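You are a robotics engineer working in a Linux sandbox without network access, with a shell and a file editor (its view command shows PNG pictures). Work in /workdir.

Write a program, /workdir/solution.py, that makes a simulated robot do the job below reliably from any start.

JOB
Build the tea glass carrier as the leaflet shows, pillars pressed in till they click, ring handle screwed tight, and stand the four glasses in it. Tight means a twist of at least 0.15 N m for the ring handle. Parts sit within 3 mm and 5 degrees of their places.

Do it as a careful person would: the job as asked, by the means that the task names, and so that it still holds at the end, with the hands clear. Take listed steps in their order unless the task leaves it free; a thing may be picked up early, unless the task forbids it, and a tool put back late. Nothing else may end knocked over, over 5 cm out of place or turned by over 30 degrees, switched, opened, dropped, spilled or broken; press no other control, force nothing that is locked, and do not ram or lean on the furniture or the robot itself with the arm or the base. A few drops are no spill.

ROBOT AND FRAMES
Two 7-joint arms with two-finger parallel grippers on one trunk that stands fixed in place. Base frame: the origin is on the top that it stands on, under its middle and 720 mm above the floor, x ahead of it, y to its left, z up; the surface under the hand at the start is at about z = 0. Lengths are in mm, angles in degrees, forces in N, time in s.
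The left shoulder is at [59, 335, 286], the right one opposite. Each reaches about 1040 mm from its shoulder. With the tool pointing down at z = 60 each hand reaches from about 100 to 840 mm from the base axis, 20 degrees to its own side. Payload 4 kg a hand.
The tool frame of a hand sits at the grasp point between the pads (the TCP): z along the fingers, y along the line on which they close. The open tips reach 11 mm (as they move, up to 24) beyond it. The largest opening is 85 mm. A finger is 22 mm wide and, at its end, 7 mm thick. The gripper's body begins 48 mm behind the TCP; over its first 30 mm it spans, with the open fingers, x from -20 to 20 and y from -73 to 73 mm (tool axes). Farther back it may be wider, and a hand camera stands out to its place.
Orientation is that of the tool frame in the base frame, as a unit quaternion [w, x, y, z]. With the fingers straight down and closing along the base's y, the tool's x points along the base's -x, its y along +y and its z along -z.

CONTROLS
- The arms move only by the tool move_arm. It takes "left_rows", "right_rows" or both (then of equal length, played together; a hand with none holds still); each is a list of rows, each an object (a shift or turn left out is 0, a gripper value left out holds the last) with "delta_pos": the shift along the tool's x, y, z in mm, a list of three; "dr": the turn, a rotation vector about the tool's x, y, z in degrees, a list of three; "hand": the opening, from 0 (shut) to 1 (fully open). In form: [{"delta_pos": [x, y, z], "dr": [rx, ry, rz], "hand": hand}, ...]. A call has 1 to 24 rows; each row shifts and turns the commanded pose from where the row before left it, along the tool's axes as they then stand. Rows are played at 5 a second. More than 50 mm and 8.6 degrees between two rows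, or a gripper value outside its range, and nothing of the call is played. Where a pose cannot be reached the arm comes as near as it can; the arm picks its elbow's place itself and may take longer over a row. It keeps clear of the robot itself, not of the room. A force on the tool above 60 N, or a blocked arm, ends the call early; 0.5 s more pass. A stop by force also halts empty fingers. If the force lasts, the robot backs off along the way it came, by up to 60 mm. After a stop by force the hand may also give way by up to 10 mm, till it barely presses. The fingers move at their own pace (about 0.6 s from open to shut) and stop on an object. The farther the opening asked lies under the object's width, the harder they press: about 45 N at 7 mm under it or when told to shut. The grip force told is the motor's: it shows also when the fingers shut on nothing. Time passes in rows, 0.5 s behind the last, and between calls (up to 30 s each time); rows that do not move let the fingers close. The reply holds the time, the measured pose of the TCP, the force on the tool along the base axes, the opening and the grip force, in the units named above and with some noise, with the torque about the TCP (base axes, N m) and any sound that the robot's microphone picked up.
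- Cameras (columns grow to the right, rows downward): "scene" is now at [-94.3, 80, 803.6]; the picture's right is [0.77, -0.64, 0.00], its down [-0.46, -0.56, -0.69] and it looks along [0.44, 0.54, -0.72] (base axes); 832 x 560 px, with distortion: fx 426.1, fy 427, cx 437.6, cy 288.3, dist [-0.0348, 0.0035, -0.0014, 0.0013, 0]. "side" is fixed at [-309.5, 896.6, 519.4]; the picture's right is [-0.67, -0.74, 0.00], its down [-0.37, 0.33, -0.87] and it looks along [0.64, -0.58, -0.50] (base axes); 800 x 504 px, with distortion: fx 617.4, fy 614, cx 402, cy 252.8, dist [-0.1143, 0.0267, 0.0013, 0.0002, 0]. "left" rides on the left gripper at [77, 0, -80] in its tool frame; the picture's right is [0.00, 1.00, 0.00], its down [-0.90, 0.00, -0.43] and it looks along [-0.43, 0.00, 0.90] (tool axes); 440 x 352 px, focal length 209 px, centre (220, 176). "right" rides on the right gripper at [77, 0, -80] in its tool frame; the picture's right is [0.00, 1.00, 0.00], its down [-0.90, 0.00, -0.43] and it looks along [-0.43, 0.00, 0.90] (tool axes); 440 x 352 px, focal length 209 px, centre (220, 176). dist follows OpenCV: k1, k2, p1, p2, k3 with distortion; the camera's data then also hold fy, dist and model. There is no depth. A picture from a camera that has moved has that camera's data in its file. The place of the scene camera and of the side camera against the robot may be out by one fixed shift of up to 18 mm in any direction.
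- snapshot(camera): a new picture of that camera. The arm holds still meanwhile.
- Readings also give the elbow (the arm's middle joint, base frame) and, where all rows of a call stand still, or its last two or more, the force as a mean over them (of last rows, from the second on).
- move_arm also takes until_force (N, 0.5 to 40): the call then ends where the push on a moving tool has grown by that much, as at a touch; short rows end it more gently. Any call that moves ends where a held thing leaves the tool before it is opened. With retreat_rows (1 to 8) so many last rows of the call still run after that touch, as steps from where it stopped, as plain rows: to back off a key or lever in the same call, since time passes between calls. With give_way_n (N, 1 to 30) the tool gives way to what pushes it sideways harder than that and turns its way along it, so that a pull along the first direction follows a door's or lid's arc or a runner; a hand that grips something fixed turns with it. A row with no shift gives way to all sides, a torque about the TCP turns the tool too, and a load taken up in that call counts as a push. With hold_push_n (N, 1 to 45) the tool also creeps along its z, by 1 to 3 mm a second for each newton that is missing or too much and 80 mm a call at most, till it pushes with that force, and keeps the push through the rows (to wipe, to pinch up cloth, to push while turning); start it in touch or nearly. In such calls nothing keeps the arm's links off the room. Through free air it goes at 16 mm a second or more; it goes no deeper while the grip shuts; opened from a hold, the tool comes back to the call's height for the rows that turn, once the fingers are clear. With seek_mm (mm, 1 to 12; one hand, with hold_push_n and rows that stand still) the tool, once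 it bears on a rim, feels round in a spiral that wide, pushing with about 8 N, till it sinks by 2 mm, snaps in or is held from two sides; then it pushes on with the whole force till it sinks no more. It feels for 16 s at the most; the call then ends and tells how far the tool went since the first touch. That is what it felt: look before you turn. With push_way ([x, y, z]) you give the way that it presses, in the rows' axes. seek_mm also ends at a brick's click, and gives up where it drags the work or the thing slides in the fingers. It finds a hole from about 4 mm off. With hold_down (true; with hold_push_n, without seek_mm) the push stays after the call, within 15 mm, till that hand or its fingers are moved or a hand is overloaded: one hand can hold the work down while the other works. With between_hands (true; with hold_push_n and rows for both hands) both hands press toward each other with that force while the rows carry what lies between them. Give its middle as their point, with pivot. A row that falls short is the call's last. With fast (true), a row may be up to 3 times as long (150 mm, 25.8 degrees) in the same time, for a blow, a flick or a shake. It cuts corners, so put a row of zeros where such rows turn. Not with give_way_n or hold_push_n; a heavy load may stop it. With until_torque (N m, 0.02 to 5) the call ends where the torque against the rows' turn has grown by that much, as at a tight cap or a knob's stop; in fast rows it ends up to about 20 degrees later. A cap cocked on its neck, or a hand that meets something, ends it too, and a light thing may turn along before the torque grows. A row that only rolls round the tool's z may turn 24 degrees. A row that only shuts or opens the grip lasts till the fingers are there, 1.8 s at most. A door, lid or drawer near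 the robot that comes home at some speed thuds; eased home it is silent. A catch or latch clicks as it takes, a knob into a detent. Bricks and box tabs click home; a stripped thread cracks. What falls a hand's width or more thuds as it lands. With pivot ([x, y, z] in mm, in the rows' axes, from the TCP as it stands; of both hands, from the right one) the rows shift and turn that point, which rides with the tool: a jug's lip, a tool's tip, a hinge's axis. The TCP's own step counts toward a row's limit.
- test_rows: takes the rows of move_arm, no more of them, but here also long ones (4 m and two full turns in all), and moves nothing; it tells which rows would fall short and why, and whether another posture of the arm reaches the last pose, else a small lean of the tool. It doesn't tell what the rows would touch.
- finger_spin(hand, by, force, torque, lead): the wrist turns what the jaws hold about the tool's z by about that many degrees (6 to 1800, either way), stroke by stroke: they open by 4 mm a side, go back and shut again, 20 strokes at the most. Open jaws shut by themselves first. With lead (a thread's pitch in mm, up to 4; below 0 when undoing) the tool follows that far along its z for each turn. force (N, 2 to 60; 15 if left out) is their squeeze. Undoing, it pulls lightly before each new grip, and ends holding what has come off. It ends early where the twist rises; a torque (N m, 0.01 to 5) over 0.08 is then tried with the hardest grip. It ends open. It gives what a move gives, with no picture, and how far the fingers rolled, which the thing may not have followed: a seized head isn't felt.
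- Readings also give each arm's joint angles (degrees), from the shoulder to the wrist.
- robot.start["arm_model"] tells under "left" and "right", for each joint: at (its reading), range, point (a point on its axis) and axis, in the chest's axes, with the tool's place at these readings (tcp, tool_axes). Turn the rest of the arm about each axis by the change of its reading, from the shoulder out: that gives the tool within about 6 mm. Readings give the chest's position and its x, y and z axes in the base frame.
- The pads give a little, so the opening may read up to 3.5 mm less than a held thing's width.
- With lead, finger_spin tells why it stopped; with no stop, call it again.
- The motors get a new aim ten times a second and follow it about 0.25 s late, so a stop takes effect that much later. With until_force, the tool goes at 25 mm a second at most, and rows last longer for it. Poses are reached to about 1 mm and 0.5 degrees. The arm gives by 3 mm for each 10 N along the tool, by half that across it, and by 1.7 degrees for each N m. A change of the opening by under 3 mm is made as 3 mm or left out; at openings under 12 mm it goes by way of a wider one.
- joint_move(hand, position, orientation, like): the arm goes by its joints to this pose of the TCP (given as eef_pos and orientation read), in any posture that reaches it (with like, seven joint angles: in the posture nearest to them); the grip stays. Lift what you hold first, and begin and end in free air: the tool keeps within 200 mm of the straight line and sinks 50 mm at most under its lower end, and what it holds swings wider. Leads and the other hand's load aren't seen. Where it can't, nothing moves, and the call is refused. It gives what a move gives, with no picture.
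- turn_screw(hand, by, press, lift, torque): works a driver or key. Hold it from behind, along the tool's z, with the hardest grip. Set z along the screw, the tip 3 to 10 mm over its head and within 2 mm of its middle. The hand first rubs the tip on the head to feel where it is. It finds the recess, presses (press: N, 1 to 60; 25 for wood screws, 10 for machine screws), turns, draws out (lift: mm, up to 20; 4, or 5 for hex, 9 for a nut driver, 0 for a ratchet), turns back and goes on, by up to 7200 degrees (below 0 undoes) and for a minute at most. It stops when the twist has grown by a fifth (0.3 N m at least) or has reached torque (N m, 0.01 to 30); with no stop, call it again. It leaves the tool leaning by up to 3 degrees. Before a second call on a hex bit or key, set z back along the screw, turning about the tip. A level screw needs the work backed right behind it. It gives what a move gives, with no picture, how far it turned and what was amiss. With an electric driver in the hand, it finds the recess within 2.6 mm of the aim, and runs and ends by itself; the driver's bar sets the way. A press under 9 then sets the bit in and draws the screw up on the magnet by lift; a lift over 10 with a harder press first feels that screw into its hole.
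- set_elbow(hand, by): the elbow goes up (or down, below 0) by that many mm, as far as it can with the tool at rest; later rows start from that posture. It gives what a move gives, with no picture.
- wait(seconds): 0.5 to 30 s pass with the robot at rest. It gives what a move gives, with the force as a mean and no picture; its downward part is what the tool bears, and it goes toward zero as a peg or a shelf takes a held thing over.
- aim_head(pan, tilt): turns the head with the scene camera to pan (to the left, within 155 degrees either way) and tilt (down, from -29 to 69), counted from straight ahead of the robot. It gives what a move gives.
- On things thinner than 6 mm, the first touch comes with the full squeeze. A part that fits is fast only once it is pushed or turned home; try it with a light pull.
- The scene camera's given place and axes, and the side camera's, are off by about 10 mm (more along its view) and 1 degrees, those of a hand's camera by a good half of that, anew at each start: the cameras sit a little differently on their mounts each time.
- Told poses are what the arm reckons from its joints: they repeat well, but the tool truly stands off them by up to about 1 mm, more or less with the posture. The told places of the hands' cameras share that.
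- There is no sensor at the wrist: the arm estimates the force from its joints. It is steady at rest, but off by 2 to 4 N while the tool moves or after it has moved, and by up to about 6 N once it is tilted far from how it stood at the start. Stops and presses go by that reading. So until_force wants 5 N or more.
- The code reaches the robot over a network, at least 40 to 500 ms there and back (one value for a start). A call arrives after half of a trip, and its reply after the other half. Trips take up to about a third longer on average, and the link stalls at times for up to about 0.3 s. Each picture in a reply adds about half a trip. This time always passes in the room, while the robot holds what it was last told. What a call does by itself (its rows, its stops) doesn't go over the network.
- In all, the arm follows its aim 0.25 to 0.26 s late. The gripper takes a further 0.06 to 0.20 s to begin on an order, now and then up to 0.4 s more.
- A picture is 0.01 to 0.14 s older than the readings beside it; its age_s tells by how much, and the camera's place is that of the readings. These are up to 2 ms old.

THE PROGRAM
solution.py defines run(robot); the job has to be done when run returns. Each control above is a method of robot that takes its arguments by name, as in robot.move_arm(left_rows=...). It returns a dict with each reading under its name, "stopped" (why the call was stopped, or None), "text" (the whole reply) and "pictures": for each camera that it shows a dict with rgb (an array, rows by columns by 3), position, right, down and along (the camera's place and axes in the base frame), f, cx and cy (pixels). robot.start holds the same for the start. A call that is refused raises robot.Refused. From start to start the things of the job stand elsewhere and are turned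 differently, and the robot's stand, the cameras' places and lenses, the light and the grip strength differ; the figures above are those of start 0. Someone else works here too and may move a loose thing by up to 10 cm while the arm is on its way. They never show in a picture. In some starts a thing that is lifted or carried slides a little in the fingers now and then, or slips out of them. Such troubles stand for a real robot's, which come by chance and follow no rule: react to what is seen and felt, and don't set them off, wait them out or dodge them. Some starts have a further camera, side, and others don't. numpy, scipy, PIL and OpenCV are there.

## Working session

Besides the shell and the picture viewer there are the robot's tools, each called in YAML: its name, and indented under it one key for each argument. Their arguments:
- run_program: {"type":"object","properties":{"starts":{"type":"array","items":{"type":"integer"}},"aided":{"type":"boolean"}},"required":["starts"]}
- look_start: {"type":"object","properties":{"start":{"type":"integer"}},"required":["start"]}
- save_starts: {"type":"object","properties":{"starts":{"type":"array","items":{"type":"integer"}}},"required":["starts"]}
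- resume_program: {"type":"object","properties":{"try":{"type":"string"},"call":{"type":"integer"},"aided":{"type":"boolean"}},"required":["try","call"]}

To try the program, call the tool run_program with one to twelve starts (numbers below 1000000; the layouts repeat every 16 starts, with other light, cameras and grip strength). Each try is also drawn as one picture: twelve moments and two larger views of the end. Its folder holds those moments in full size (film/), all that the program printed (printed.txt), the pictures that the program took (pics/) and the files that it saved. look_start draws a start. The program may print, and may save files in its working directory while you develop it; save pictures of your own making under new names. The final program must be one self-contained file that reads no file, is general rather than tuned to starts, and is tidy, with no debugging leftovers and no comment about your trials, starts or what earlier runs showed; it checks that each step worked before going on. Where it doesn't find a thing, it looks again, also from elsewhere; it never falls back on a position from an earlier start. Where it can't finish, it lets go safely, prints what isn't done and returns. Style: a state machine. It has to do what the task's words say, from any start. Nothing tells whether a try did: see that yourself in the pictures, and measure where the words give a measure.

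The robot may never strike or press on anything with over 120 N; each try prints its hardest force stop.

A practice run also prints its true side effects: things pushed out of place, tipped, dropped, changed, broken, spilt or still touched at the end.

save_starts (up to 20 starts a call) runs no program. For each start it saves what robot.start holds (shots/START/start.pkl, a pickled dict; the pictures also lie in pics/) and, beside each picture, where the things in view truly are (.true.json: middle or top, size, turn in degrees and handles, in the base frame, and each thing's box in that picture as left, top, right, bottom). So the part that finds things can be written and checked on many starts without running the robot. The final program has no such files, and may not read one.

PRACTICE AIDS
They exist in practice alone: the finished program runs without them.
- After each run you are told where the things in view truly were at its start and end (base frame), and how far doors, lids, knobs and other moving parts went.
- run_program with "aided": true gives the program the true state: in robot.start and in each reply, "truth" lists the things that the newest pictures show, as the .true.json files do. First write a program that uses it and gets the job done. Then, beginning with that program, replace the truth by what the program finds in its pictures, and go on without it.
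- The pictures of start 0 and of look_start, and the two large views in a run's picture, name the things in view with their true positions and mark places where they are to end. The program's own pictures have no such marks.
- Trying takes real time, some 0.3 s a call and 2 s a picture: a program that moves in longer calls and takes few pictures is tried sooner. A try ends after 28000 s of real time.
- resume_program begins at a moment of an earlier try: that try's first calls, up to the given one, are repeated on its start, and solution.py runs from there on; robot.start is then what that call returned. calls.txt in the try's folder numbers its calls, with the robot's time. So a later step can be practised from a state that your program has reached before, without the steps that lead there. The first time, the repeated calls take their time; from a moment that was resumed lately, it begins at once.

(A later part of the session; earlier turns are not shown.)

```bash
cd /workdir; cat src/60_hand.py; cat src/50_plan.py
```

```text
# ---------------------------------------------------------------------------------------------
# Skills of the working hand
# ---------------------------------------------------------------------------------------------

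# How far above its seat a part first meets the carrier, and how far above it may rest once it is in.
ENTRY = {PILLAR: (PIN_LENGTH, 4.5), PLATE: (ROD_HEIGHT - PLATE_LEVEL + PLATE_THICKNESS, 2.5),
         SLEEVE: (ROD_HEIGHT - PLATE_LEVEL, 4.0), HANDLE: (ROD_HEIGHT - SLEEVE_LEVEL, 6.8), GLASS: (PLATE_LEVEL, 5.0)}
HOLD_DOWN = 22.0                    # the push, in N, that keeps the carrier from turning with the ring handle
TIGHT = 0.4                         # the twist, in N m, that has to be read; the reading scatters by about 0.1


class Hand:
    SIGHT = unit([-0.33, 0, 1])         # in the tool frame: toward the part of the picture above the fingers

    def __init__(self, arm, camera, scene):
        self.arm, self.camera, self.scene = arm, camera, scene
        self.held = None                # a thing with its pose in the tool frame
        self.grasp = None
        self.firm_hold = None           # that pose, as it was when the thing last moved in the fingers
        self.down_at_pick = None        # the way it hung then, in the tool frame
        self.variety = 0.0
        self.free_twists = []           # readings of the twist with no load, which show its offset

    def space(self):
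        return Space(self.arm, self.scene, self.variety)

    def holds(self):
        return bool(self.held) and self.arm.read("grip_force") > 8 and self.arm.opening > self.grasp.width - 8

    def travel(self, goal, opening=None):
        """Goes up, over and down to the goal, as low as the things on the way allow."""
        arm, space = self.arm, self.space()
        if arm.flipped:
            arm.unwind(self.scene.board([20, 0, 400]))
        here, width = arm.aim, max(opening or 0, arm.opening)
        lowest = max(here.p[2], goal.p[2])
        for height in np.arange(lowest, max(lowest + 1, 340), 15):
            up, down = (arm.skirt(end, height) if self.held else [end.at_height(height)] for end in (here, goal))
            way = up + down[::-1]
            over = [p for p in arm.path(way, 25, 12) if p.p[2] > height - 0.1]
            if max(map(arm.strain, over)) > 1.2 > arm.strain(upright := Pose(
                    over[len(over) // 2].p, tool_orientation(tool_angles(over[len(over) // 2].R)[2]))):
                way.insert(len(up), upright)
                over = [p for p in arm.path(way, 25, 12) if p.p[2] > height - 0.1]
            if all(space.room(p, width, self.held) > 18 for p in over):
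                break
        if norm(up[-1].p - here.p) > 1:
            arm.move(*up, step=30)
        arm.move(*way[len(up):], goal, step=30 if self.held else 45, opening=opening)
        arm.raise_elbow()

    def look(self):
        """A picture in which what the hand holds counts as hiding the scene."""
        view = self.camera.look()
        return view, view.past([view.tool(self.held.points)] if self.held else [])

    def look_at(self, target, distance, count, taken=()):
        """Takes so many pictures of the target, each from a side that the others do not show."""
        views, space = [], self.space()
        for _ in range(count):
            options = []
            for yaw, side, lean in itertools.product(range(0, 360, 30), (-20, 0, 20), (-30, -15, 0, 15, 30, 45)):
                R = tool_orientation(yaw) @ rotation([side, lean, 0])
                sight = R @ self.SIGHT
                tool = Pose(target - distance * sight - R @ CAMERA_PLACE, R)
                novelty = min([angle_between(sight, target - v.pose.p) for v in [*taken, *views]] + [40])
                least = (40 - novelty) / 15 + max(0.0, angle_between(sight, -UP) - 22) / 10 + space.effort(tool)
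                options.append((least, partial(space.cost, tool, MAX_OPENING), tool))
            for _ in range(4):
                _, tool = cheapest(options)
                if tool and self.arm.can_reach(tool):
                    with suppress(OutOfReach):
                        self.travel(tool, MAX_OPENING)
                    views.append(self.camera.look())
                    break
                options = [option for option in options if option[2] is not tool]
        return views

    def refit(self, thing, views):
        """Measures a loose thing again in these pictures; the newest of them has to show it."""
        shape = thing.shape
        if not views:
            raise Setback(f"the {shape.name} cannot be looked at")
        guesses = [thing.pose] + [thing.pose * Pose(R=FINGERS_DOWN)] * (shape is PILLAR and not thing.upright)
        sighting = max((fit_pose(views, shape, guess, LEVEL if guess.tilt < 1 else LOOSE, (7, 4, 3, 2, 2))
                        for guess in guesses), key=lambda s: s.support)
        score = agreement_at(views[-1:], shape, sighting.pose)
        print('refit', thing.shape.name, sighting.pose.p, 'd', sighting.pose.p - thing.pose.p, 'tilt %.1f sup %.2f n %d score %.2f' % (sighting.pose.tilt, sighting.support, sighting.seen, score))  # DEV
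        if score < 0.7 * shape.least_score:
            raise Setback(f"the {shape.name} is not where it was")
        points = sighting.pose(shape.skin)
        thing.pose = sighting.pose.raised(max(0.0, self.scene.floor(points).min() - points[:, 2].min()))

    def pick(self, thing, grasp, views):
        """Comes down on the thing, keeping it in sight, grips it and lifts it."""
        arm, self.grasp = self.arm, grasp

        def hover(height):
            return grasp.tool(thing, self.scene).at_height(thing.points[:, 2].max() + height)

        self.travel(hover(70), MAX_OPENING)
        views = views + [self.camera.look()]
        self.refit(thing, views)
        arm.move(hover(45), hover(27), opening=grasp.opening, step=15)
        self.refit(thing, views + [self.camera.look()])
        arm.settle(hover(27))
        self.take(thing)
        self.scene.loose.remove(thing)
        arm.move(arm.aim.raised(14), step=5)

    def take(self, thing):
        """From just above the thing, goes down round it and shuts the fingers on it."""
        arm, grasp = self.arm, self.grasp
        tool = grasp.tool(thing, self.scene)
        if arm.move(tool, step=5, until_force=9):
            raise Setback(f"the fingers met something on their way to the {thing.shape.name}")
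        arm.settle(tool)
        width = arm.grip(grasp.width - (8 if thing.shape is GLASS else 12))
        print('gripped', width, arm.read('grip_force'), arm.read('wrist_force'), arm.pose.p - tool.p)  # DEV
        if not -4.5 < width - grasp.width < 3 or arm.read("grip_force") < 10:
            raise Setback(f"the fingers did not close on the {thing.shape.name}")
        hold = arm.pose.inverse() * thing.pose
        if thing.shape is not PLATE and abs(hold.axis[1]) < 0.7:
            hold = hold.nudged(np.r_[0, 0, 0, swing(hold.axis, hold.axis * [1, 0, 1])])
        self.held = Thing(thing.shape, hold.shifted([0, -hold(grasp.station)[1], 0]))
        self.firm_hold, self.down_at_pick = self.held.pose, -UP @ tool.R

    def nudge(self, thing, shift):
        """Lifts a standing thing a little and sets it down again this far aside."""
        arm, space = self.arm, self.space()
        _, self.grasp = cheapest((abs(grasp.lean) / 15 + space.effort(grasp.tool(thing, self.scene)),
                                  partial(pick_cost, space, thing, grasp), grasp)
                                 for grasp in mounting_grasps(thing.shape))
        if not self.grasp:
            raise Setback(f"the hand finds no way to the {thing.shape.name}")
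        above = self.grasp.tool(thing, self.scene).raised(35)
        self.travel(above.raised(30), self.grasp.opening)
        arm.move(above, step=15)
        arm.settle(above)
        self.take(thing)
        goal = arm.pose.shifted(shift)
        arm.move(goal.raised(4), step=2)
        arm.settle(goal.raised(4), 0.3)
        self.lower(goal)
        self.let_go()
        self.withdraw()

    def drag(self, point, shift):
        """Presses the shut fingers lightly on this point of a flat thing, and draws it aside."""
        arm, space = self.arm, self.space()
        tools = [Pose(point + fingertip(0) * UP, tool_orientation(yaw)) for yaw in range(0, 360, 30)]
        tool = min(tools, key=lambda tool: space.cost(tool.raised(40), 0) + space.effort(tool))
        self.travel(tool.raised(40), 0)
        self.lower(tool)
        print('drag', arm.pose.p, arm.read('wrist_force'))  # DEV
        arm.push(6, [{}] * 2 + [{"delta_pos": (shift @ arm.pose.R / 8).tolist()}] * 8)
        print('dragged', arm.pose.p, arm.read('wrist_force'))  # DEV
        self.withdraw()

    def refit_held(self, view):
        """Measures how the held thing sits in the fingers, and returns how far that is from what was thought.

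        One picture tells little about depth, so the simplest account that fits is taken: the thing has
        not moved, or it has slid straight down or up, or swung between the pads, or moved in any way.
        """
        held, before, pads = self.held, self.held.points, Pose(10 * UP)

        def fit(handicap, spread, reaches, down=0 * UP, start=0.0):
            def hold(x):
                return (pads.nudged(x[:6]) * pads.inverse() * self.firm_hold).shifted((start + x[6]) * down)

            x, support, _ = fit_outlines([view], held.shape, lambda x, _: view.tool * hold(x), (*spread, 2), reaches)
            return agreement_at([view], held.shape, view.tool * hold(x)) + 0.2 * support - handicap, hold(x)

        near, far, downs = (3, 2, 2), (12, 8, 5, 3, 2, 2), (self.down_at_pick, -UP @ view.tool.R)
        firm = fit(0.0, (0.3, 0.2, 0.2, 0.2, 0.3, 0.2), near)
        slid = [fit(0.08 + abs(start) / 300, (0.3, 0.2, 0.3, 0.2, 1, 0.2), near, down, start)
                for down in downs[:1 + (angle_between(*downs) > 15)] for start in range(-8, 17, 4)]
        swung = fit(0.12, (0.3, 0.2, 0.3, 0.2, 5, 0.2), far)
        moved = fit(0.35, (3, 0.3, 4, 0.3, 4, 0.3), far)
        best = max(firm, *slid, swung, moved, key=lambda rated: rated[0])
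        print('held', held.shape.name, best[1].p, 'firm %.2f slid %.2f swung %.2f moved %.2f' % (firm[0], max(s[0] for s in slid), swung[0], moved[0]), self.arm.opening)  # DEV
        held.pose = best[1]
        if best is not firm:
            self.firm_hold = held.pose
        return np.linalg.norm(held.points - before, axis=1).max()

    def let_go(self, opening=None):
        self.arm.release(opening or self.grasp.release)
        self.held, self.scene.taken = None, []

    def withdraw(self):
        """Lifts the open hand straight out from among the things."""
        self.arm.rise(self.arm.aim.p[2] + 20, step=10)
        self.arm.rise(self.arm.aim.p[2] + 55, step=20)

    def lower(self, tool, force=7):
        """Goes down to this pose or to the first touch, and returns how far short of it the hand is."""
        self.arm.move(tool.raised(-2.5), step=4, until_force=force)
        print('lower', self.arm.pose.p - tool.p, self.arm.read('wrist_force'), self.arm.reply['stopped'], self.arm.reply['text'].split('heard')[1:])  # DEV
        return self.arm.pose.p[2] - tool.p[2]

    def ease_in(self, tool, slack):
        """Lowers to this pose, with a light push wherever the part catches; returns whether it got there."""
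        arm, clicks = self.arm, self.arm.clicks
        while (short := self.lower(tool)) > slack and arm.clicks == clicks:
            arm.push(11, [{}] * 4)
            print('eased', arm.pose.p - tool.p, arm.clicks - clicks)  # DEV
            before, short = short, arm.pose.p[2] - tool.p[2]
            if short < slack or short > before - 2:
                break
        return short < slack or arm.clicks > clicks

    def set_down(self, pose):
        """Puts the held thing down at this pose.

        An early touch marks the spot as taken. If it comes at the next spot too, it is the hold that is
        not as thought, and the thing is let go where it touches.
        """
        shape, scene = self.held.shape, self.scene
        self.travel(tool_for(pose, self.held.pose).raised(22))
        for _ in range(3):
            moved = self.refit_held(self.camera.look())
            self.arm.move(tool_for(pose, self.held.pose).raised(16))
            if moved < 2:
                break
        if self.lower(tool_for(pose, self.held.pose).raised(-3)) > 12 and not scene.taken:
            scene.taken = [pose(shape.skin)]
            raise Setback(f"the {shape.name} met something on its way down")
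        self.let_go()
        self.withdraw()

    def insert(self, seat):
        """Lines the held part up over its seat, by sight, and lowers it in."""
        shape, arm, scene = self.held.shape, self.arm, self.scene
        entry, slack = ENTRY[shape]

        def tool(height):
            return tool_for(scene.base * seat, self.held.pose).raised(height)

        self.travel(tool(entry + (20 if shape is GLASS else 45)))
        views = []
        for _ in range(5):
            view, beyond = self.look()
            views.append(beyond)
            moved = self.refit_held(view)
            if not scene.refit_base(views):
                raise Setback("the carrier is not where it was")
            if self.space().room(tool(0), self.grasp.release) < 1:
                raise Setback(f"the {shape.name} has slid too far in the fingers")
            arm.move(tool(entry + 8), step=12)
            if len(views) > 1 and moved < 1.2:
                break
        for aside in np.outer((0, 2.5, -2.5), unit(tool(0).R[:, 0] * [1, 1, 0])):
            arm.settle(tool(entry + 4).shifted(aside), 0.3)
            if self.ease_in(tool(0).shifted(aside), slack):
                if shape is GLASS:      # its hole leaves it some play, so it is set down a second time, finely
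                    arm.settle(tool(0).at_height(arm.pose.p[2] + 4), 0.3)
                    self.lower(tool(0))
                return
            arm.move(arm.aim.at_height(max(arm.aim.p[2], tool(entry + 4).p[2]) + 6), step=6)
        raise Setback(f"the {shape.name} does not go in")

    def press(self, depths, since):
        """Pushes down in stages until there has been a click since the given count; returns whether so."""
        arm = self.arm
        for depth in depths:
            if arm.clicks == since:
                arm.move(arm.aim.raised(-depth), step=1.5, until_force=32)
                print('press', arm.pose.p, arm.read('wrist_force'), arm.reply['stopped'], arm.reply['text'].split('heard')[1:])  # DEV
        return arm.clicks > since

    def twist(self, angle, push):
        """Turns what the fingers hold to the right while pushing down; returns whether it has come tight.

        It is tight when the twist stops the stroke, and a further small turn either reads well above
        the strokes that ran freely or pries the fingers apart.
        """
        arm, count = self.arm, int(np.clip(np.ceil(angle / 10), 1, Arm.ROWS_PER_CALL - 3))
        width = arm.opening
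        reply = arm.push(push, [{}] * 3 + [{"dr": [0, 0, angle / count]}] * count, until_torque=TIGHT + 0.05)
        print('twist', arm.pose.p, arm.read('wrist_force'), arm.read('moment'), arm.opening, round(arm.roll(arm.pose)), (reply['stopped'] or '')[:50])  # DEV
        if not reply["stopped"]:
            self.free_twists.append(arm.read("moment")[2])
            return False
        arm.push(push, [{}, {}, {"dr": [0, 0, 7]}, {}, {}])
        print('proof', arm.pose.p, arm.read('wrist_force'), arm.read('moment'), arm.opening, round(arm.roll(arm.pose)))  # DEV
        return arm.read("moment")[2] - np.median(self.free_twists or TIGHT) > TIGHT or arm.opening > width + 0.7


# ---------------------------------------------------------------------------------------------
# Planning
# ---------------------------------------------------------------------------------------------

FINGERTIPS = slice(0, 4)            # rows of hand_boxes()
NO_WAY = 100.0
FIRST_ROLL = -120.0                 # of the wrist, as the ring handle is set on the rod


def box_gaps(boxes, points):
    """The distance of each box from the nearest of the points."""
    points = points[(points > boxes.min((0, 1)) - 25).all(1) & (points < boxes.max((0, 1)) + 25).all(1)]
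    outside = np.maximum(np.maximum(boxes[:, :1] - points, points - boxes[:, 1:]), 0)
    return np.sqrt((outside ** 2).sum(2).min(1, initial=25.0 ** 2))


def cheapest(options, limit=16.0):
    """The cost and the result of the best of the options (least cost, function for the further cost, result)."""
    best = (NO_WAY, None)
    for least, further, result in sorted(options, key=lambda option: option[0]):
        if least >= limit - 0.2:
            break
        if (cost := least + further()) < limit:
            limit, best = cost, (cost, result)
    return best


class Space:
    """Rates poses of the hand by how well the arm reaches them and how clear they are."""

    chance = np.random.default_rng(0)

    def __init__(self, arm, scene, variety, without=None):
        self.arm, self.scene = arm, scene
        self.variety = variety          # a random share of each rating, so that a retry goes another way
        self.points = np.vstack([scene.obstacles(without), arm.column])

    def room(self, tool, opening, held=None):
        """The hand's clearance, up to 25; what the fingertips have counts for more than the rest."""
        boxes = hand_boxes(opening)
        if held:
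            boxes = np.vstack([boxes, [[held.points.min(0), held.points.max(0)]]])
        corners = tool(box_corners(boxes))
        gaps = box_gaps(boxes, tool.inverse()(self.points))
        height = (corners[..., 2] - self.scene.floor(corners)).min(1)
        gaps[FINGERTIPS] *= 2.5
        height[FINGERTIPS] *= 20
        return min(gaps.min(), height.min())

    def cost(self, tool, opening):
        strain = self.arm.strain(tool)
        if strain > 1.2 or (room := self.room(tool, opening)) < 3:
            return NO_WAY
        return 1.5 * strain ** 2 + 3 * (max(0.0, 22 - room) / 18) ** 2

    def effort(self, tool):
        aim = self.arm.aim
        return (abs(self.arm.roll(tool) - self.arm.roll(aim)) / 400 + norm(tool.p - aim.p) / 1000 +
                self.variety * self.chance.random())

    def free_spots(self, radius, count=8):
        """Places on the bare board with this much room around them, well apart from each other."""
        spots = self.scene.board(rectangle_points(np.subtract(BOARD_HALF, radius), 12))
        gaps = cdist(spots[:, :2], self.points[self.points[:, 2] > BOARD_HEIGHT + 3, :2]).min(1)
        chosen = []
        for k in np.argsort(-gaps):
            if gaps[k] > radius + 8 and len(chosen) < count and all(norm(spots[k] - s) > 45 for s in chosen):
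                chosen.append(spots[k])
        return chosen


class Grasp(namedtuple("Grasp", "station width depth yaw lean bank play", defaults=[0, 26])):
    """Where a thing is gripped (a point in its frame), its width there, how far from the fingertips
    that point lies on the pads, the hand's yaw against the thing, its lean in the pads' plane, how
    far it is banked round a lying thing, and how much wider than the thing the fingers open."""

    @property
    def opening(self):
        return min(MAX_OPENING, self.width + self.play)

    @property
    def release(self):
        return max(self.opening - 6, self.width + 9)

    def tool(self, thing, scene):
        """The pose of the hand, raised as far as the fingertips need to stay off the ground."""
        R = thing.frame @ rotation([self.bank, 0, 0]) @ tool_orientation(self.yaw) @ rotation([0, self.lean, 0])
        tool = Pose(thing.pose(self.station) - (fingertip(self.width) - self.depth) * R[:, 2], R)
        tips = tool(swept_tips(self.width, self.opening)) + 2 * CORNERS[:, None]
        ground = scene.floor(tips) if thing.shape is PLATE else scene.level(tips)
        rise = max(0.0, (ground + 1.2 - tips[..., 2]).max())
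        level = unit(R[:, 0] * [1, 1, 0])
        shifts = sorted(np.linspace(-rise, rise, 11), key=abs)
        return max((tool.shifted(rise * UP + shift * level) for shift in shifts),
                   key=lambda pose: round(min(6.0, self.bite(thing, pose)), 1))

    def bite(self, thing, tool):
        """How far inside the pads' edges the station lies."""
        x, _, z = tool.inverse()(thing.pose(self.station))
        return min(11 - abs(x), fingertip(self.width) - z)


def mounting_grasps(shape, most_lean=30):
    """Grasps of an upright thing from which it can be put in its place."""
    if shape is PLATE:
        return [Grasp(SEAT_OFFSET * side - 3 * UP, 33.5, 7.0, heading(side) + 180, lean)
                for side in SIDES for lean in (0, -8, 8, -16, 16)]
    station, width, depth = {PILLAR: (12, 14, 10.5), SLEEVE: (13, 22, 12), HANDLE: (-22, 26, 5.5),
                             GLASS: (32, 54, 12)}[shape]
    yaws, leans = ((90, 270), (0,)) if shape is HANDLE else (range(0, 360, 15), range(-most_lean, most_lean + 1, 10))
    return [Grasp(station * UP, width, depth, yaw, lean) for yaw in yaws for lean in leans]


def righting_grasps(thing):
    """Grasps of a fallen thing that come from its top's side, so that it can be stood up."""
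    station, width, depth = {PILLAR: (10, 14, 8), SLEEVE: (10, 22, 10), HANDLE: (Handle.RING_Z, 45, 8),
                             GLASS: (14, 50, 14)}[thing.shape]
    return [Grasp(station * UP, width, depth, yaw, sign * lean) for yaw, sign in ((0, 1), (180, -1))
            for lean in range(-10, 56, 5) if 20 <= thing.pose.tilt - lean <= 65]


def shifting_grasps(thing):
    """Grasps of a fallen thing by which it can be laid down somewhere better."""
    station, width, depth = {PILLAR: (0, 14, 8), SLEEVE: (0, 22, 12), HANDLE: (-26, 26, 10),
                             GLASS: (0, 48, 14)}[thing.shape]
    ways = [(yaw, 0) for yaw in range(0, 360, 10)] if thing.upended else itertools.product((0, 180), range(-28, 29, 7))
    return [Grasp(station * UP, width, depth, yaw, lean, bank, 18) for yaw, bank in ways for lean in range(-50, 51, 10)]


def tight_grasps(thing):
    """More such grasps, for where there is little room: barely open, off the middle, or end to end."""
    shape = thing.shape
    stations = {PILLAR: ((-12, 14), (0, 14), (14, 14)), SLEEVE: ((-14, 22), (0, 22), (14, 22)),
                HANDLE: ((-28, 26), (-21, 26), (Handle.RING_Z, 45)), GLASS: ((-22, 44), (0, 48), (20, 51))}[shape]
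    grasps = [Grasp(station * UP, width, 14 if shape is GLASS else 8, yaw, lean, bank, 10)
              for station, width in stations for yaw in (0, 180) for lean in range(-45, 46, 15)
              for bank in range(-30, 31, 10) if not (bank and station == Handle.RING_Z)]
    if shape in (PILLAR, SLEEVE) and abs(thing.pose.tilt - 90) < 6:
        grasps += [Grasp(0 * UP, 2 * shape.half, 8, yaw, lean, 0, 12)
                   for yaw in (90, 270) for lean in range(-40, 41, 10)]
    return grasps


def tool_for(pose, hold):
    """The pose of the hand that takes a thing, held like this, to this pose; a lying one may stay rolled."""
    if pose.tilt > 45:
        across = unit(np.cross(hold.axis, UP))
        hold = Pose(hold.p, np.c_[np.cross(across, hold.axis), across, hold.axis])
        pose = Pose(pose.p, spin(heading(pose.axis)) @ rotation([0, pose.tilt, 0]))
    return pose * hold.inverse()


class Kind(Enum):
    MOUNT = "put it in its place"
    STAND = "stand it on its foot"
    LAY = "lay it down where it can be stood up from"


def pick_cost(space, thing, grasp):
    tool = grasp.tool(thing, space.scene)
    bite = grasp.bite(thing, tool)
    if bite < 2.5:
        return NO_WAY
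    return space.cost(tool, grasp.opening) + (max(0.0, 6 - bite) / 2.5) ** 2


class Errand:
    """Rates the places to which this thing can be taken."""

    def __init__(self, space, thing, kind):
        shape = thing.shape
        self.space, self.shape, self.kind = space, shape, kind
        self.detour = 6.0 if thing.upended else NO_WAY      # the cost of having to lay it down once more
        if kind is Kind.MOUNT:
            self.goals = [space.scene.base * seat for seat in space.scene.seats(shape)]
        elif shape is PLATE or shape is PILLAR and kind is Kind.STAND:
            self.goals = []
        elif kind is Kind.STAND:
            self.goals = [shape.resting(0, yaw).shifted(spot) for spot in space.free_spots(shape.radius + 12)
                          for yaw in range(0, 360, 20)]
        else:
            self.goals = [shape.resting(shape.tilts[-1][0], yaw).shifted(spot)
                          for spot in space.free_spots(shape.half + 8) for yaw in range(0, 360, 30)]
        self.next_pick = cache(self.next_pick)

    def next_pick(self, goal):
        """The cost of taking the part up again from this goal."""
        thing = Thing(self.shape, goal)
        if self.kind is Kind.MOUNT:
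            return 0.0
        if self.kind is Kind.STAND:
            grasps = [g for g in mounting_grasps(self.shape) if g.lean == 0 and g.yaw % 90 == 0]
        else:
            grasps = [g for g in righting_grasps(thing) if g.lean in (-40, 45, 50)]
        return min(self.detour, *(pick_cost(self.space, thing, grasp) for grasp in grasps))

    def reachable_goal(self, hold, opening):
        """The best goal that the arm can reach from where it is, or None."""
        arm = self.space.arm
        for _ in range(8):
            _, goal = self.best_goal(hold, opening)
            if not goal:
                break
            tool, height = tool_for(goal, hold), max(200, arm.aim.p[2])
            if arm.flipped or arm.can_reach(arm.aim.at_height(height), tool.at_height(height), tool):
                return goal
            print('goal out of reach', goal.p)  # DEV
            self.goals.remove(goal)
        return None

    def best_goal(self, hold, opening):
        """The cost and the pose of the best goal for a part that has the pose hold in the hand."""
        space, options = self.space, []
        leftmost = max((goal.p[1] for goal in self.goals), default=0)

        def further(goal, tool):
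            cost = space.cost(tool, opening)
            return cost if cost >= NO_WAY else cost + self.next_pick(goal)

        for goal in self.goals:
            tool = tool_for(goal, hold)
            least = space.effort(tool) / 2 + min(NO_WAY, space.arm.strain(tool) ** 4)
            if self.shape is HANDLE and self.kind is Kind.MOUNT:
                least += abs(space.arm.roll(tool) - FIRST_ROLL) / 15
            if self.shape is PILLAR and self.kind is Kind.MOUNT:
                least += (leftmost - goal.p[1]) / SOCKET_OFFSET     # the cramped socket beside the glasses goes first
            options.append((least, partial(further, goal, tool), goal))
        return cheapest(options)


def plan(space, thing, due=True):
    """How to grip the thing and what to do with it: (grasp, kind), or None.

    A thing that is hard to get at, or that is not due but in the way, is taken to a better spot.
    """
    if thing.upright:
        direct, detour = (Kind.MOUNT, mounting_grasps(thing.shape)), (Kind.STAND, mounting_grasps(thing.shape, 40))
        last_resort = (Kind.STAND, [grasp._replace(play=10) for grasp in detour[1]])
    else:
        direct = (Kind.MOUNT if thing.shape is PILLAR else Kind.STAND, righting_grasps(thing))
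        detour, last_resort = (Kind.LAY, shifting_grasps(thing)), (Kind.LAY, tight_grasps(thing))
    for (kind, grasps), limit in ((direct, 12 if thing.moves else 7), (detour, 16), (direct, 16), (last_resort, 16)):
        if not due if kind is Kind.MOUNT else thing.moves > 3:
            continue
        errand, options = Errand(Space(space.arm, space.scene, space.variety, thing), thing, kind), []
        for grasp in grasps:
            tool = grasp.tool(thing, space.scene)
            least = pick_cost(space, thing, grasp) + space.effort(tool) + 6 * abs(tool.R[2, 1])
            least += abs(grasp.lean) / 15 if thing.upright or kind is Kind.LAY else 0
            goal = partial(errand.best_goal, tool.inverse() * thing.pose, grasp.opening)
            options.append((least, cache(lambda goal=goal: goal()[0]), grasp))
        for _ in range(16):
            _, grasp = cheapest(options, limit)
            print(kind.name, 'cost', _)  # DEV
            if not grasp:
                break
            tool = grasp.tool(thing, space.scene)
            if space.arm.can_reach(tool.at_height(max(200, space.arm.aim.p[2])), tool):
                return grasp, kind
            options = [option for option in options if option[2] is not grasp]
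    return None
```

```bash
cd /workdir; grep -a -n "" runs/047_start8009/log.txt | sed -n '/HEARD 987/,$p' | cut -c1-200 | head -120; ls runs/047_start8009 | head -20
```

```text
233:HEARD 987.4 : thud
234:stopped in row 9 (left hand): the held thing left the tool; the commanded
235:Setback: the move was stopped (stopped in row 9 (left hand): the held thing left the tool; the commanded pose is now the measured one).
236:== recover 987.4
237:== survey 993.8
238:board [342.63 224.59   9.  ] 0.13420907154637762 0.8695652173913043
239:base [429.43 224.72  29.17] 0.19 sup 1.00 n 132
240:base [429.58 224.83  29.18] 0.14 sup 0.98 n 528
241:seated? pillar 5 [0.92 1.32 1.45] tilt 1.7 score -0.04
242:seated? pillar 5 [-0.17 -1.83  1.87] tilt 1.4 score 0.00
243:plate [249.67 225.64  25.78] 0.3 0.97 [249.67 225.64  25.  ]
244:   plate [249.67 225.64  25.  ] 0 1.0
245:   sleeve [458.72 106.91  34.  ] 0 0.57
246:   ring handle [511.71   8.03  11.97] 99 0.56
247:   glass [384.63 380.87  51.5 ] 0 0.71
248:   glass [290.16 357.54  51.5 ] 0 0.7
249:   glass [507.76 389.66  51.51] 0 0.55
250:   glass [188.36 365.01  51.5 ] 0 0.53
251:   pillar [441.17 202.91  36.5 ] 91 0.42
252:   pillar [262.67 142.66  23.6 ] 73 0.37
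253:== choose 1120.3
254:MOUNT cost 100.0
255:LAY cost 100.0
256:MOUNT cost 100.0
257:LAY cost 5.675638052668049
258:== fetch 1120.3
259:refit pillar [441.01 202.89  36.65] d [-0.15 -0.02  0.15] tilt 90.0 sup 0.69 n 206 score 0.48
260:      v152 true-est [-0.   0.1 -0.7] tilt 90/90.0
261:MOUNT cost 100.0
262:LAY cost 100.0
263:MOUNT cost 100.0
264:LAY cost 5.521232329781431
265:plan LAY Grasp(station=array([0., 0., 0.]), width=57.0, depth=8, yaw=90, lean=-20, bank=0, play=12)
266:refit pillar [440.99 202.96  36.72] d [-0.02  0.07  0.07] tilt 90.5 sup 0.71 n 267 score 0.48
267:      v153 true-est [ 0.   0.  -0.7] tilt 90/90.5
268:refit pillar [441.01 203.01  36.64] d [ 0.02  0.06 -0.09] tilt 90.6 sup 0.71 n 328 score 0.50
269:      v154 true-est [-0.  -0.  -0.6] tilt 90/90.6
270:gripped 56.7 39.7 [ 1.4 -2.3  0.9] [ 0.17 -0.3   0.2 ]
271:== put_down 1185.1
272:held pillar [ 4.79 -0.1  15.54] firm 0.72 slid 0.68 swung 0.60 moved 0.34 56.7
273:      v155 true-est [ 0.1 -0.2 -0.4] tilt 89/89.9 moved 0.3
274:lower [-0.24 -0.37  3.77] [ 0.  -1.4  1.7] stopped in row 6 (left hand): the force on the tool changed by as much as was asked; the commanded pose now lies on the row's line, as far along as the t
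275:== fetch 1203.3
276:refit pillar [360.01  93.47  16.49] d [-0.34 -0.26  0.5 ] tilt 89.2 sup 0.92 n 182 score 0.53
277:      v158 true-est [-0.   0.5 -0.5] tilt 90/89.2
278:MOUNT cost 1.132904203946664
279:plan MOUNT Grasp(station=array([ 0.,  0., 10.]), width=14, depth=8, yaw=180, lean=-40, bank=0, play=26)
280:refit pillar [360.13  93.45  16.46] d [ 0.12 -0.02 -0.04] tilt 89.9 sup 0.94 n 229 score 0.72
281:      v159 true-est [-0.1  0.5 -0.5] tilt 90/89.9
282:refit pillar [360.18  93.47  16.38] d [ 0.05  0.01 -0.08] tilt 89.6 sup 0.93 n 261 score 0.45
283:      v160 true-est [-0.2  0.5 -0.4] tilt 90/89.6
284:gripped 13.5 40.1 [ 0.  -2.   2.9] [ 0.59 -0.54  0.36]
285:== mount 1236.4
286:Setback: the move was stopped (stopped in row 5 (left hand): the held thing left the tool; the commanded pose is now the measured one).
287:== recover 1238.4
288:== survey 1244.8
289:board [342.31 224.49   9.  ] 0.10481364611492097 0.8608695652173913
290:base [429.37 224.69  29.18] 0.11 sup 1.00 n 132
291:base [429.05 224.07  29.2 ] 0.15 sup 0.98 n 526
292:seated? pillar 5 [ 1.56 -0.92  1.92] tilt 1.8 score 0.00
293:seated? pillar 5 [ 0.6  -1.69  2.08] tilt 1.5 score 0.00
294:elbow 164 688.1 [ 0.85  0.39 -0.4 ] [132.9 -17.9 113.9 118.2  17.2  80.8 121.5]
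295:UNWIND [132.9 -17.9 113.9 118.2  17.2  80.8 121.5]
296:UNWOUND [55.7 -0.2 36.8 88.   0.3 92.2  1.4] [362.3 224.5 408.9]
297:plate [249.12 225.26  26.43] 0.4 0.95 [249.12 225.26  25.  ]
298:UNWIND [129.6 -45.7 131.8  71.8  10.8  88.3  66.5]
299:UNWOUND [21.4  0.7  2.1 87.2  0.2 92.   1. ] [362.1 224.  408.9]
300:   plate [249.12 225.26  25.  ] 0 1.0
301:   sleeve [458.45 106.35  34.  ] 0 0.5
302:   ring handle [510.86   7.57  12.03] 99 0.56
303:   glass [289.58 357.36  51.5 ] 0 0.7
304:   glass [384.04 379.08  51.5 ] 0 0.69
305:   glass [507.76 389.46  51.5 ] 0 0.63
306:   glass [187.74 364.54  51.5 ] 0 0.49
307:   pillar [360.26  92.05  17.03] 90 0.48
308:   pillar [261.3  140.24  27.84] 67 0.31
309:== choose 1412.6
310:== fetch 1412.6
311:refit pillar [260.93 142.74  25.73] d [-0.37  2.5  -2.12] tilt 67.7 sup 0.52 n 181 score 0.28
312:      v184 true-est [ 1.1  0.3 -9.7] tilt 90/67.7
313:MOUNT cost 4.6027174001071876
314:plan MOUNT Grasp(station=array([ 0.,  0., 10.]), width=14, depth=8, yaw=0, lean=10, bank=0, play=26)
315:refit pillar [262.36 143.26  20.42] d [ 1.43  0.52 -5.3 ] tilt 80.7 sup 0.47 n 260 score 0.21
316:      v185 true-est [-0.4 -0.3 -4.4] tilt 90/80.7
317:refit pillar [262.8  143.38  16.94] d [ 0.43  0.12 -3.48] tilt 91.4 sup 0.63 n 322 score 0.50
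318:      v186 true-est [-0.8 -0.4 -0.9] tilt 90/91.4
319:gripped 1.2 0.1 [-1.1 -1.7 -0.5] [0.37 0.03 0.56]
320:Setback: the fingers did not close on the pillar.
321:== recover 1464.4
322:== survey 1470.8
323:board [342.42 224.71   9.  ] 0.12085004483094827 0.8782608695652174
324:base [429.21 224.9   29.2 ] 0.14 sup 1.00 n 132
325:base [429.3  224.52  29.21] 0.15 sup 0.99 n 526
326:seated? pillar 5 [1.69 0.92 1.89] tilt 1.7 score 0.00
327:seated? pillar 5 [ 0.31 -2.02  2.08] tilt 1.7 score 0.00
328:elbow 74 644.9 [-0.18  0.02 -0.81] [-52.4  31.8 -31.3  88.4  -8.4  71.5  57.1]
329:plate [249.52 225.47  25.91] 0.2 0.96 [249.52 225.47  25.  ]
330:elbow 133 595.1 [-0.28  0.1   0.54] [-28.6  43.1 -22.4 121.7 -25.   50.4 149.5]
331:   plate [249.52 225.47  25.  ] 0 1.0
332:   sleeve [458.8  106.58  34.  ] 0 0.55
333:   ring handle [511.47   7.46  10.98] 101 0.53
334:   glass [384.55 379.23  51.5 ] 0 0.73
335:   glass [290.17 357.66  51.5 ] 0 0.73
336:   glass [508.93 390.6   51.51] 0 0.56
337:   glass [188.51 364.75  51.5 ] 0 0.54
338:   pillar [360.42  92.09  16.58] 90 0.5
339:   pillar [262.37 141.18  22.21] 75 0.36
340:== choose 1627.7
341:== fetch 1627.7
342:refit pillar [262.69 142.42  21.32] d [ 0.32  1.24 -0.9 ] tilt 80.5 sup 0.47 n 202 score 0.32
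343:      v210 true-est [-0.7  0.6 -5.3] tilt 90/80.5
344:MOUNT cost 100.0
345:LAY cost 100.0
346:MOUNT cost 100.0
347:LAY cost 100.0
348:Setback: the hand finds no way to the pillar.
349:== recover 1666.8
350:== survey 1674.3
351:board [342.29 224.26   9.  ] 0.0883368912899505 0.8782608695652174
352:base [429.26 224.45  29.21] 0.17 sup 1.00 n 132
calls.txt
film
film.png
log.txt
pics
printed.txt
solution.py
state00.txt
state00_1.txt
state00_2.txt
state00_3.txt
state01.txt
state01_4.txt
state02.txt
state02_5.txt
state02_6.txt
state02_7.txt
state02_8.txt
state03.txt
state03_10.txt
```

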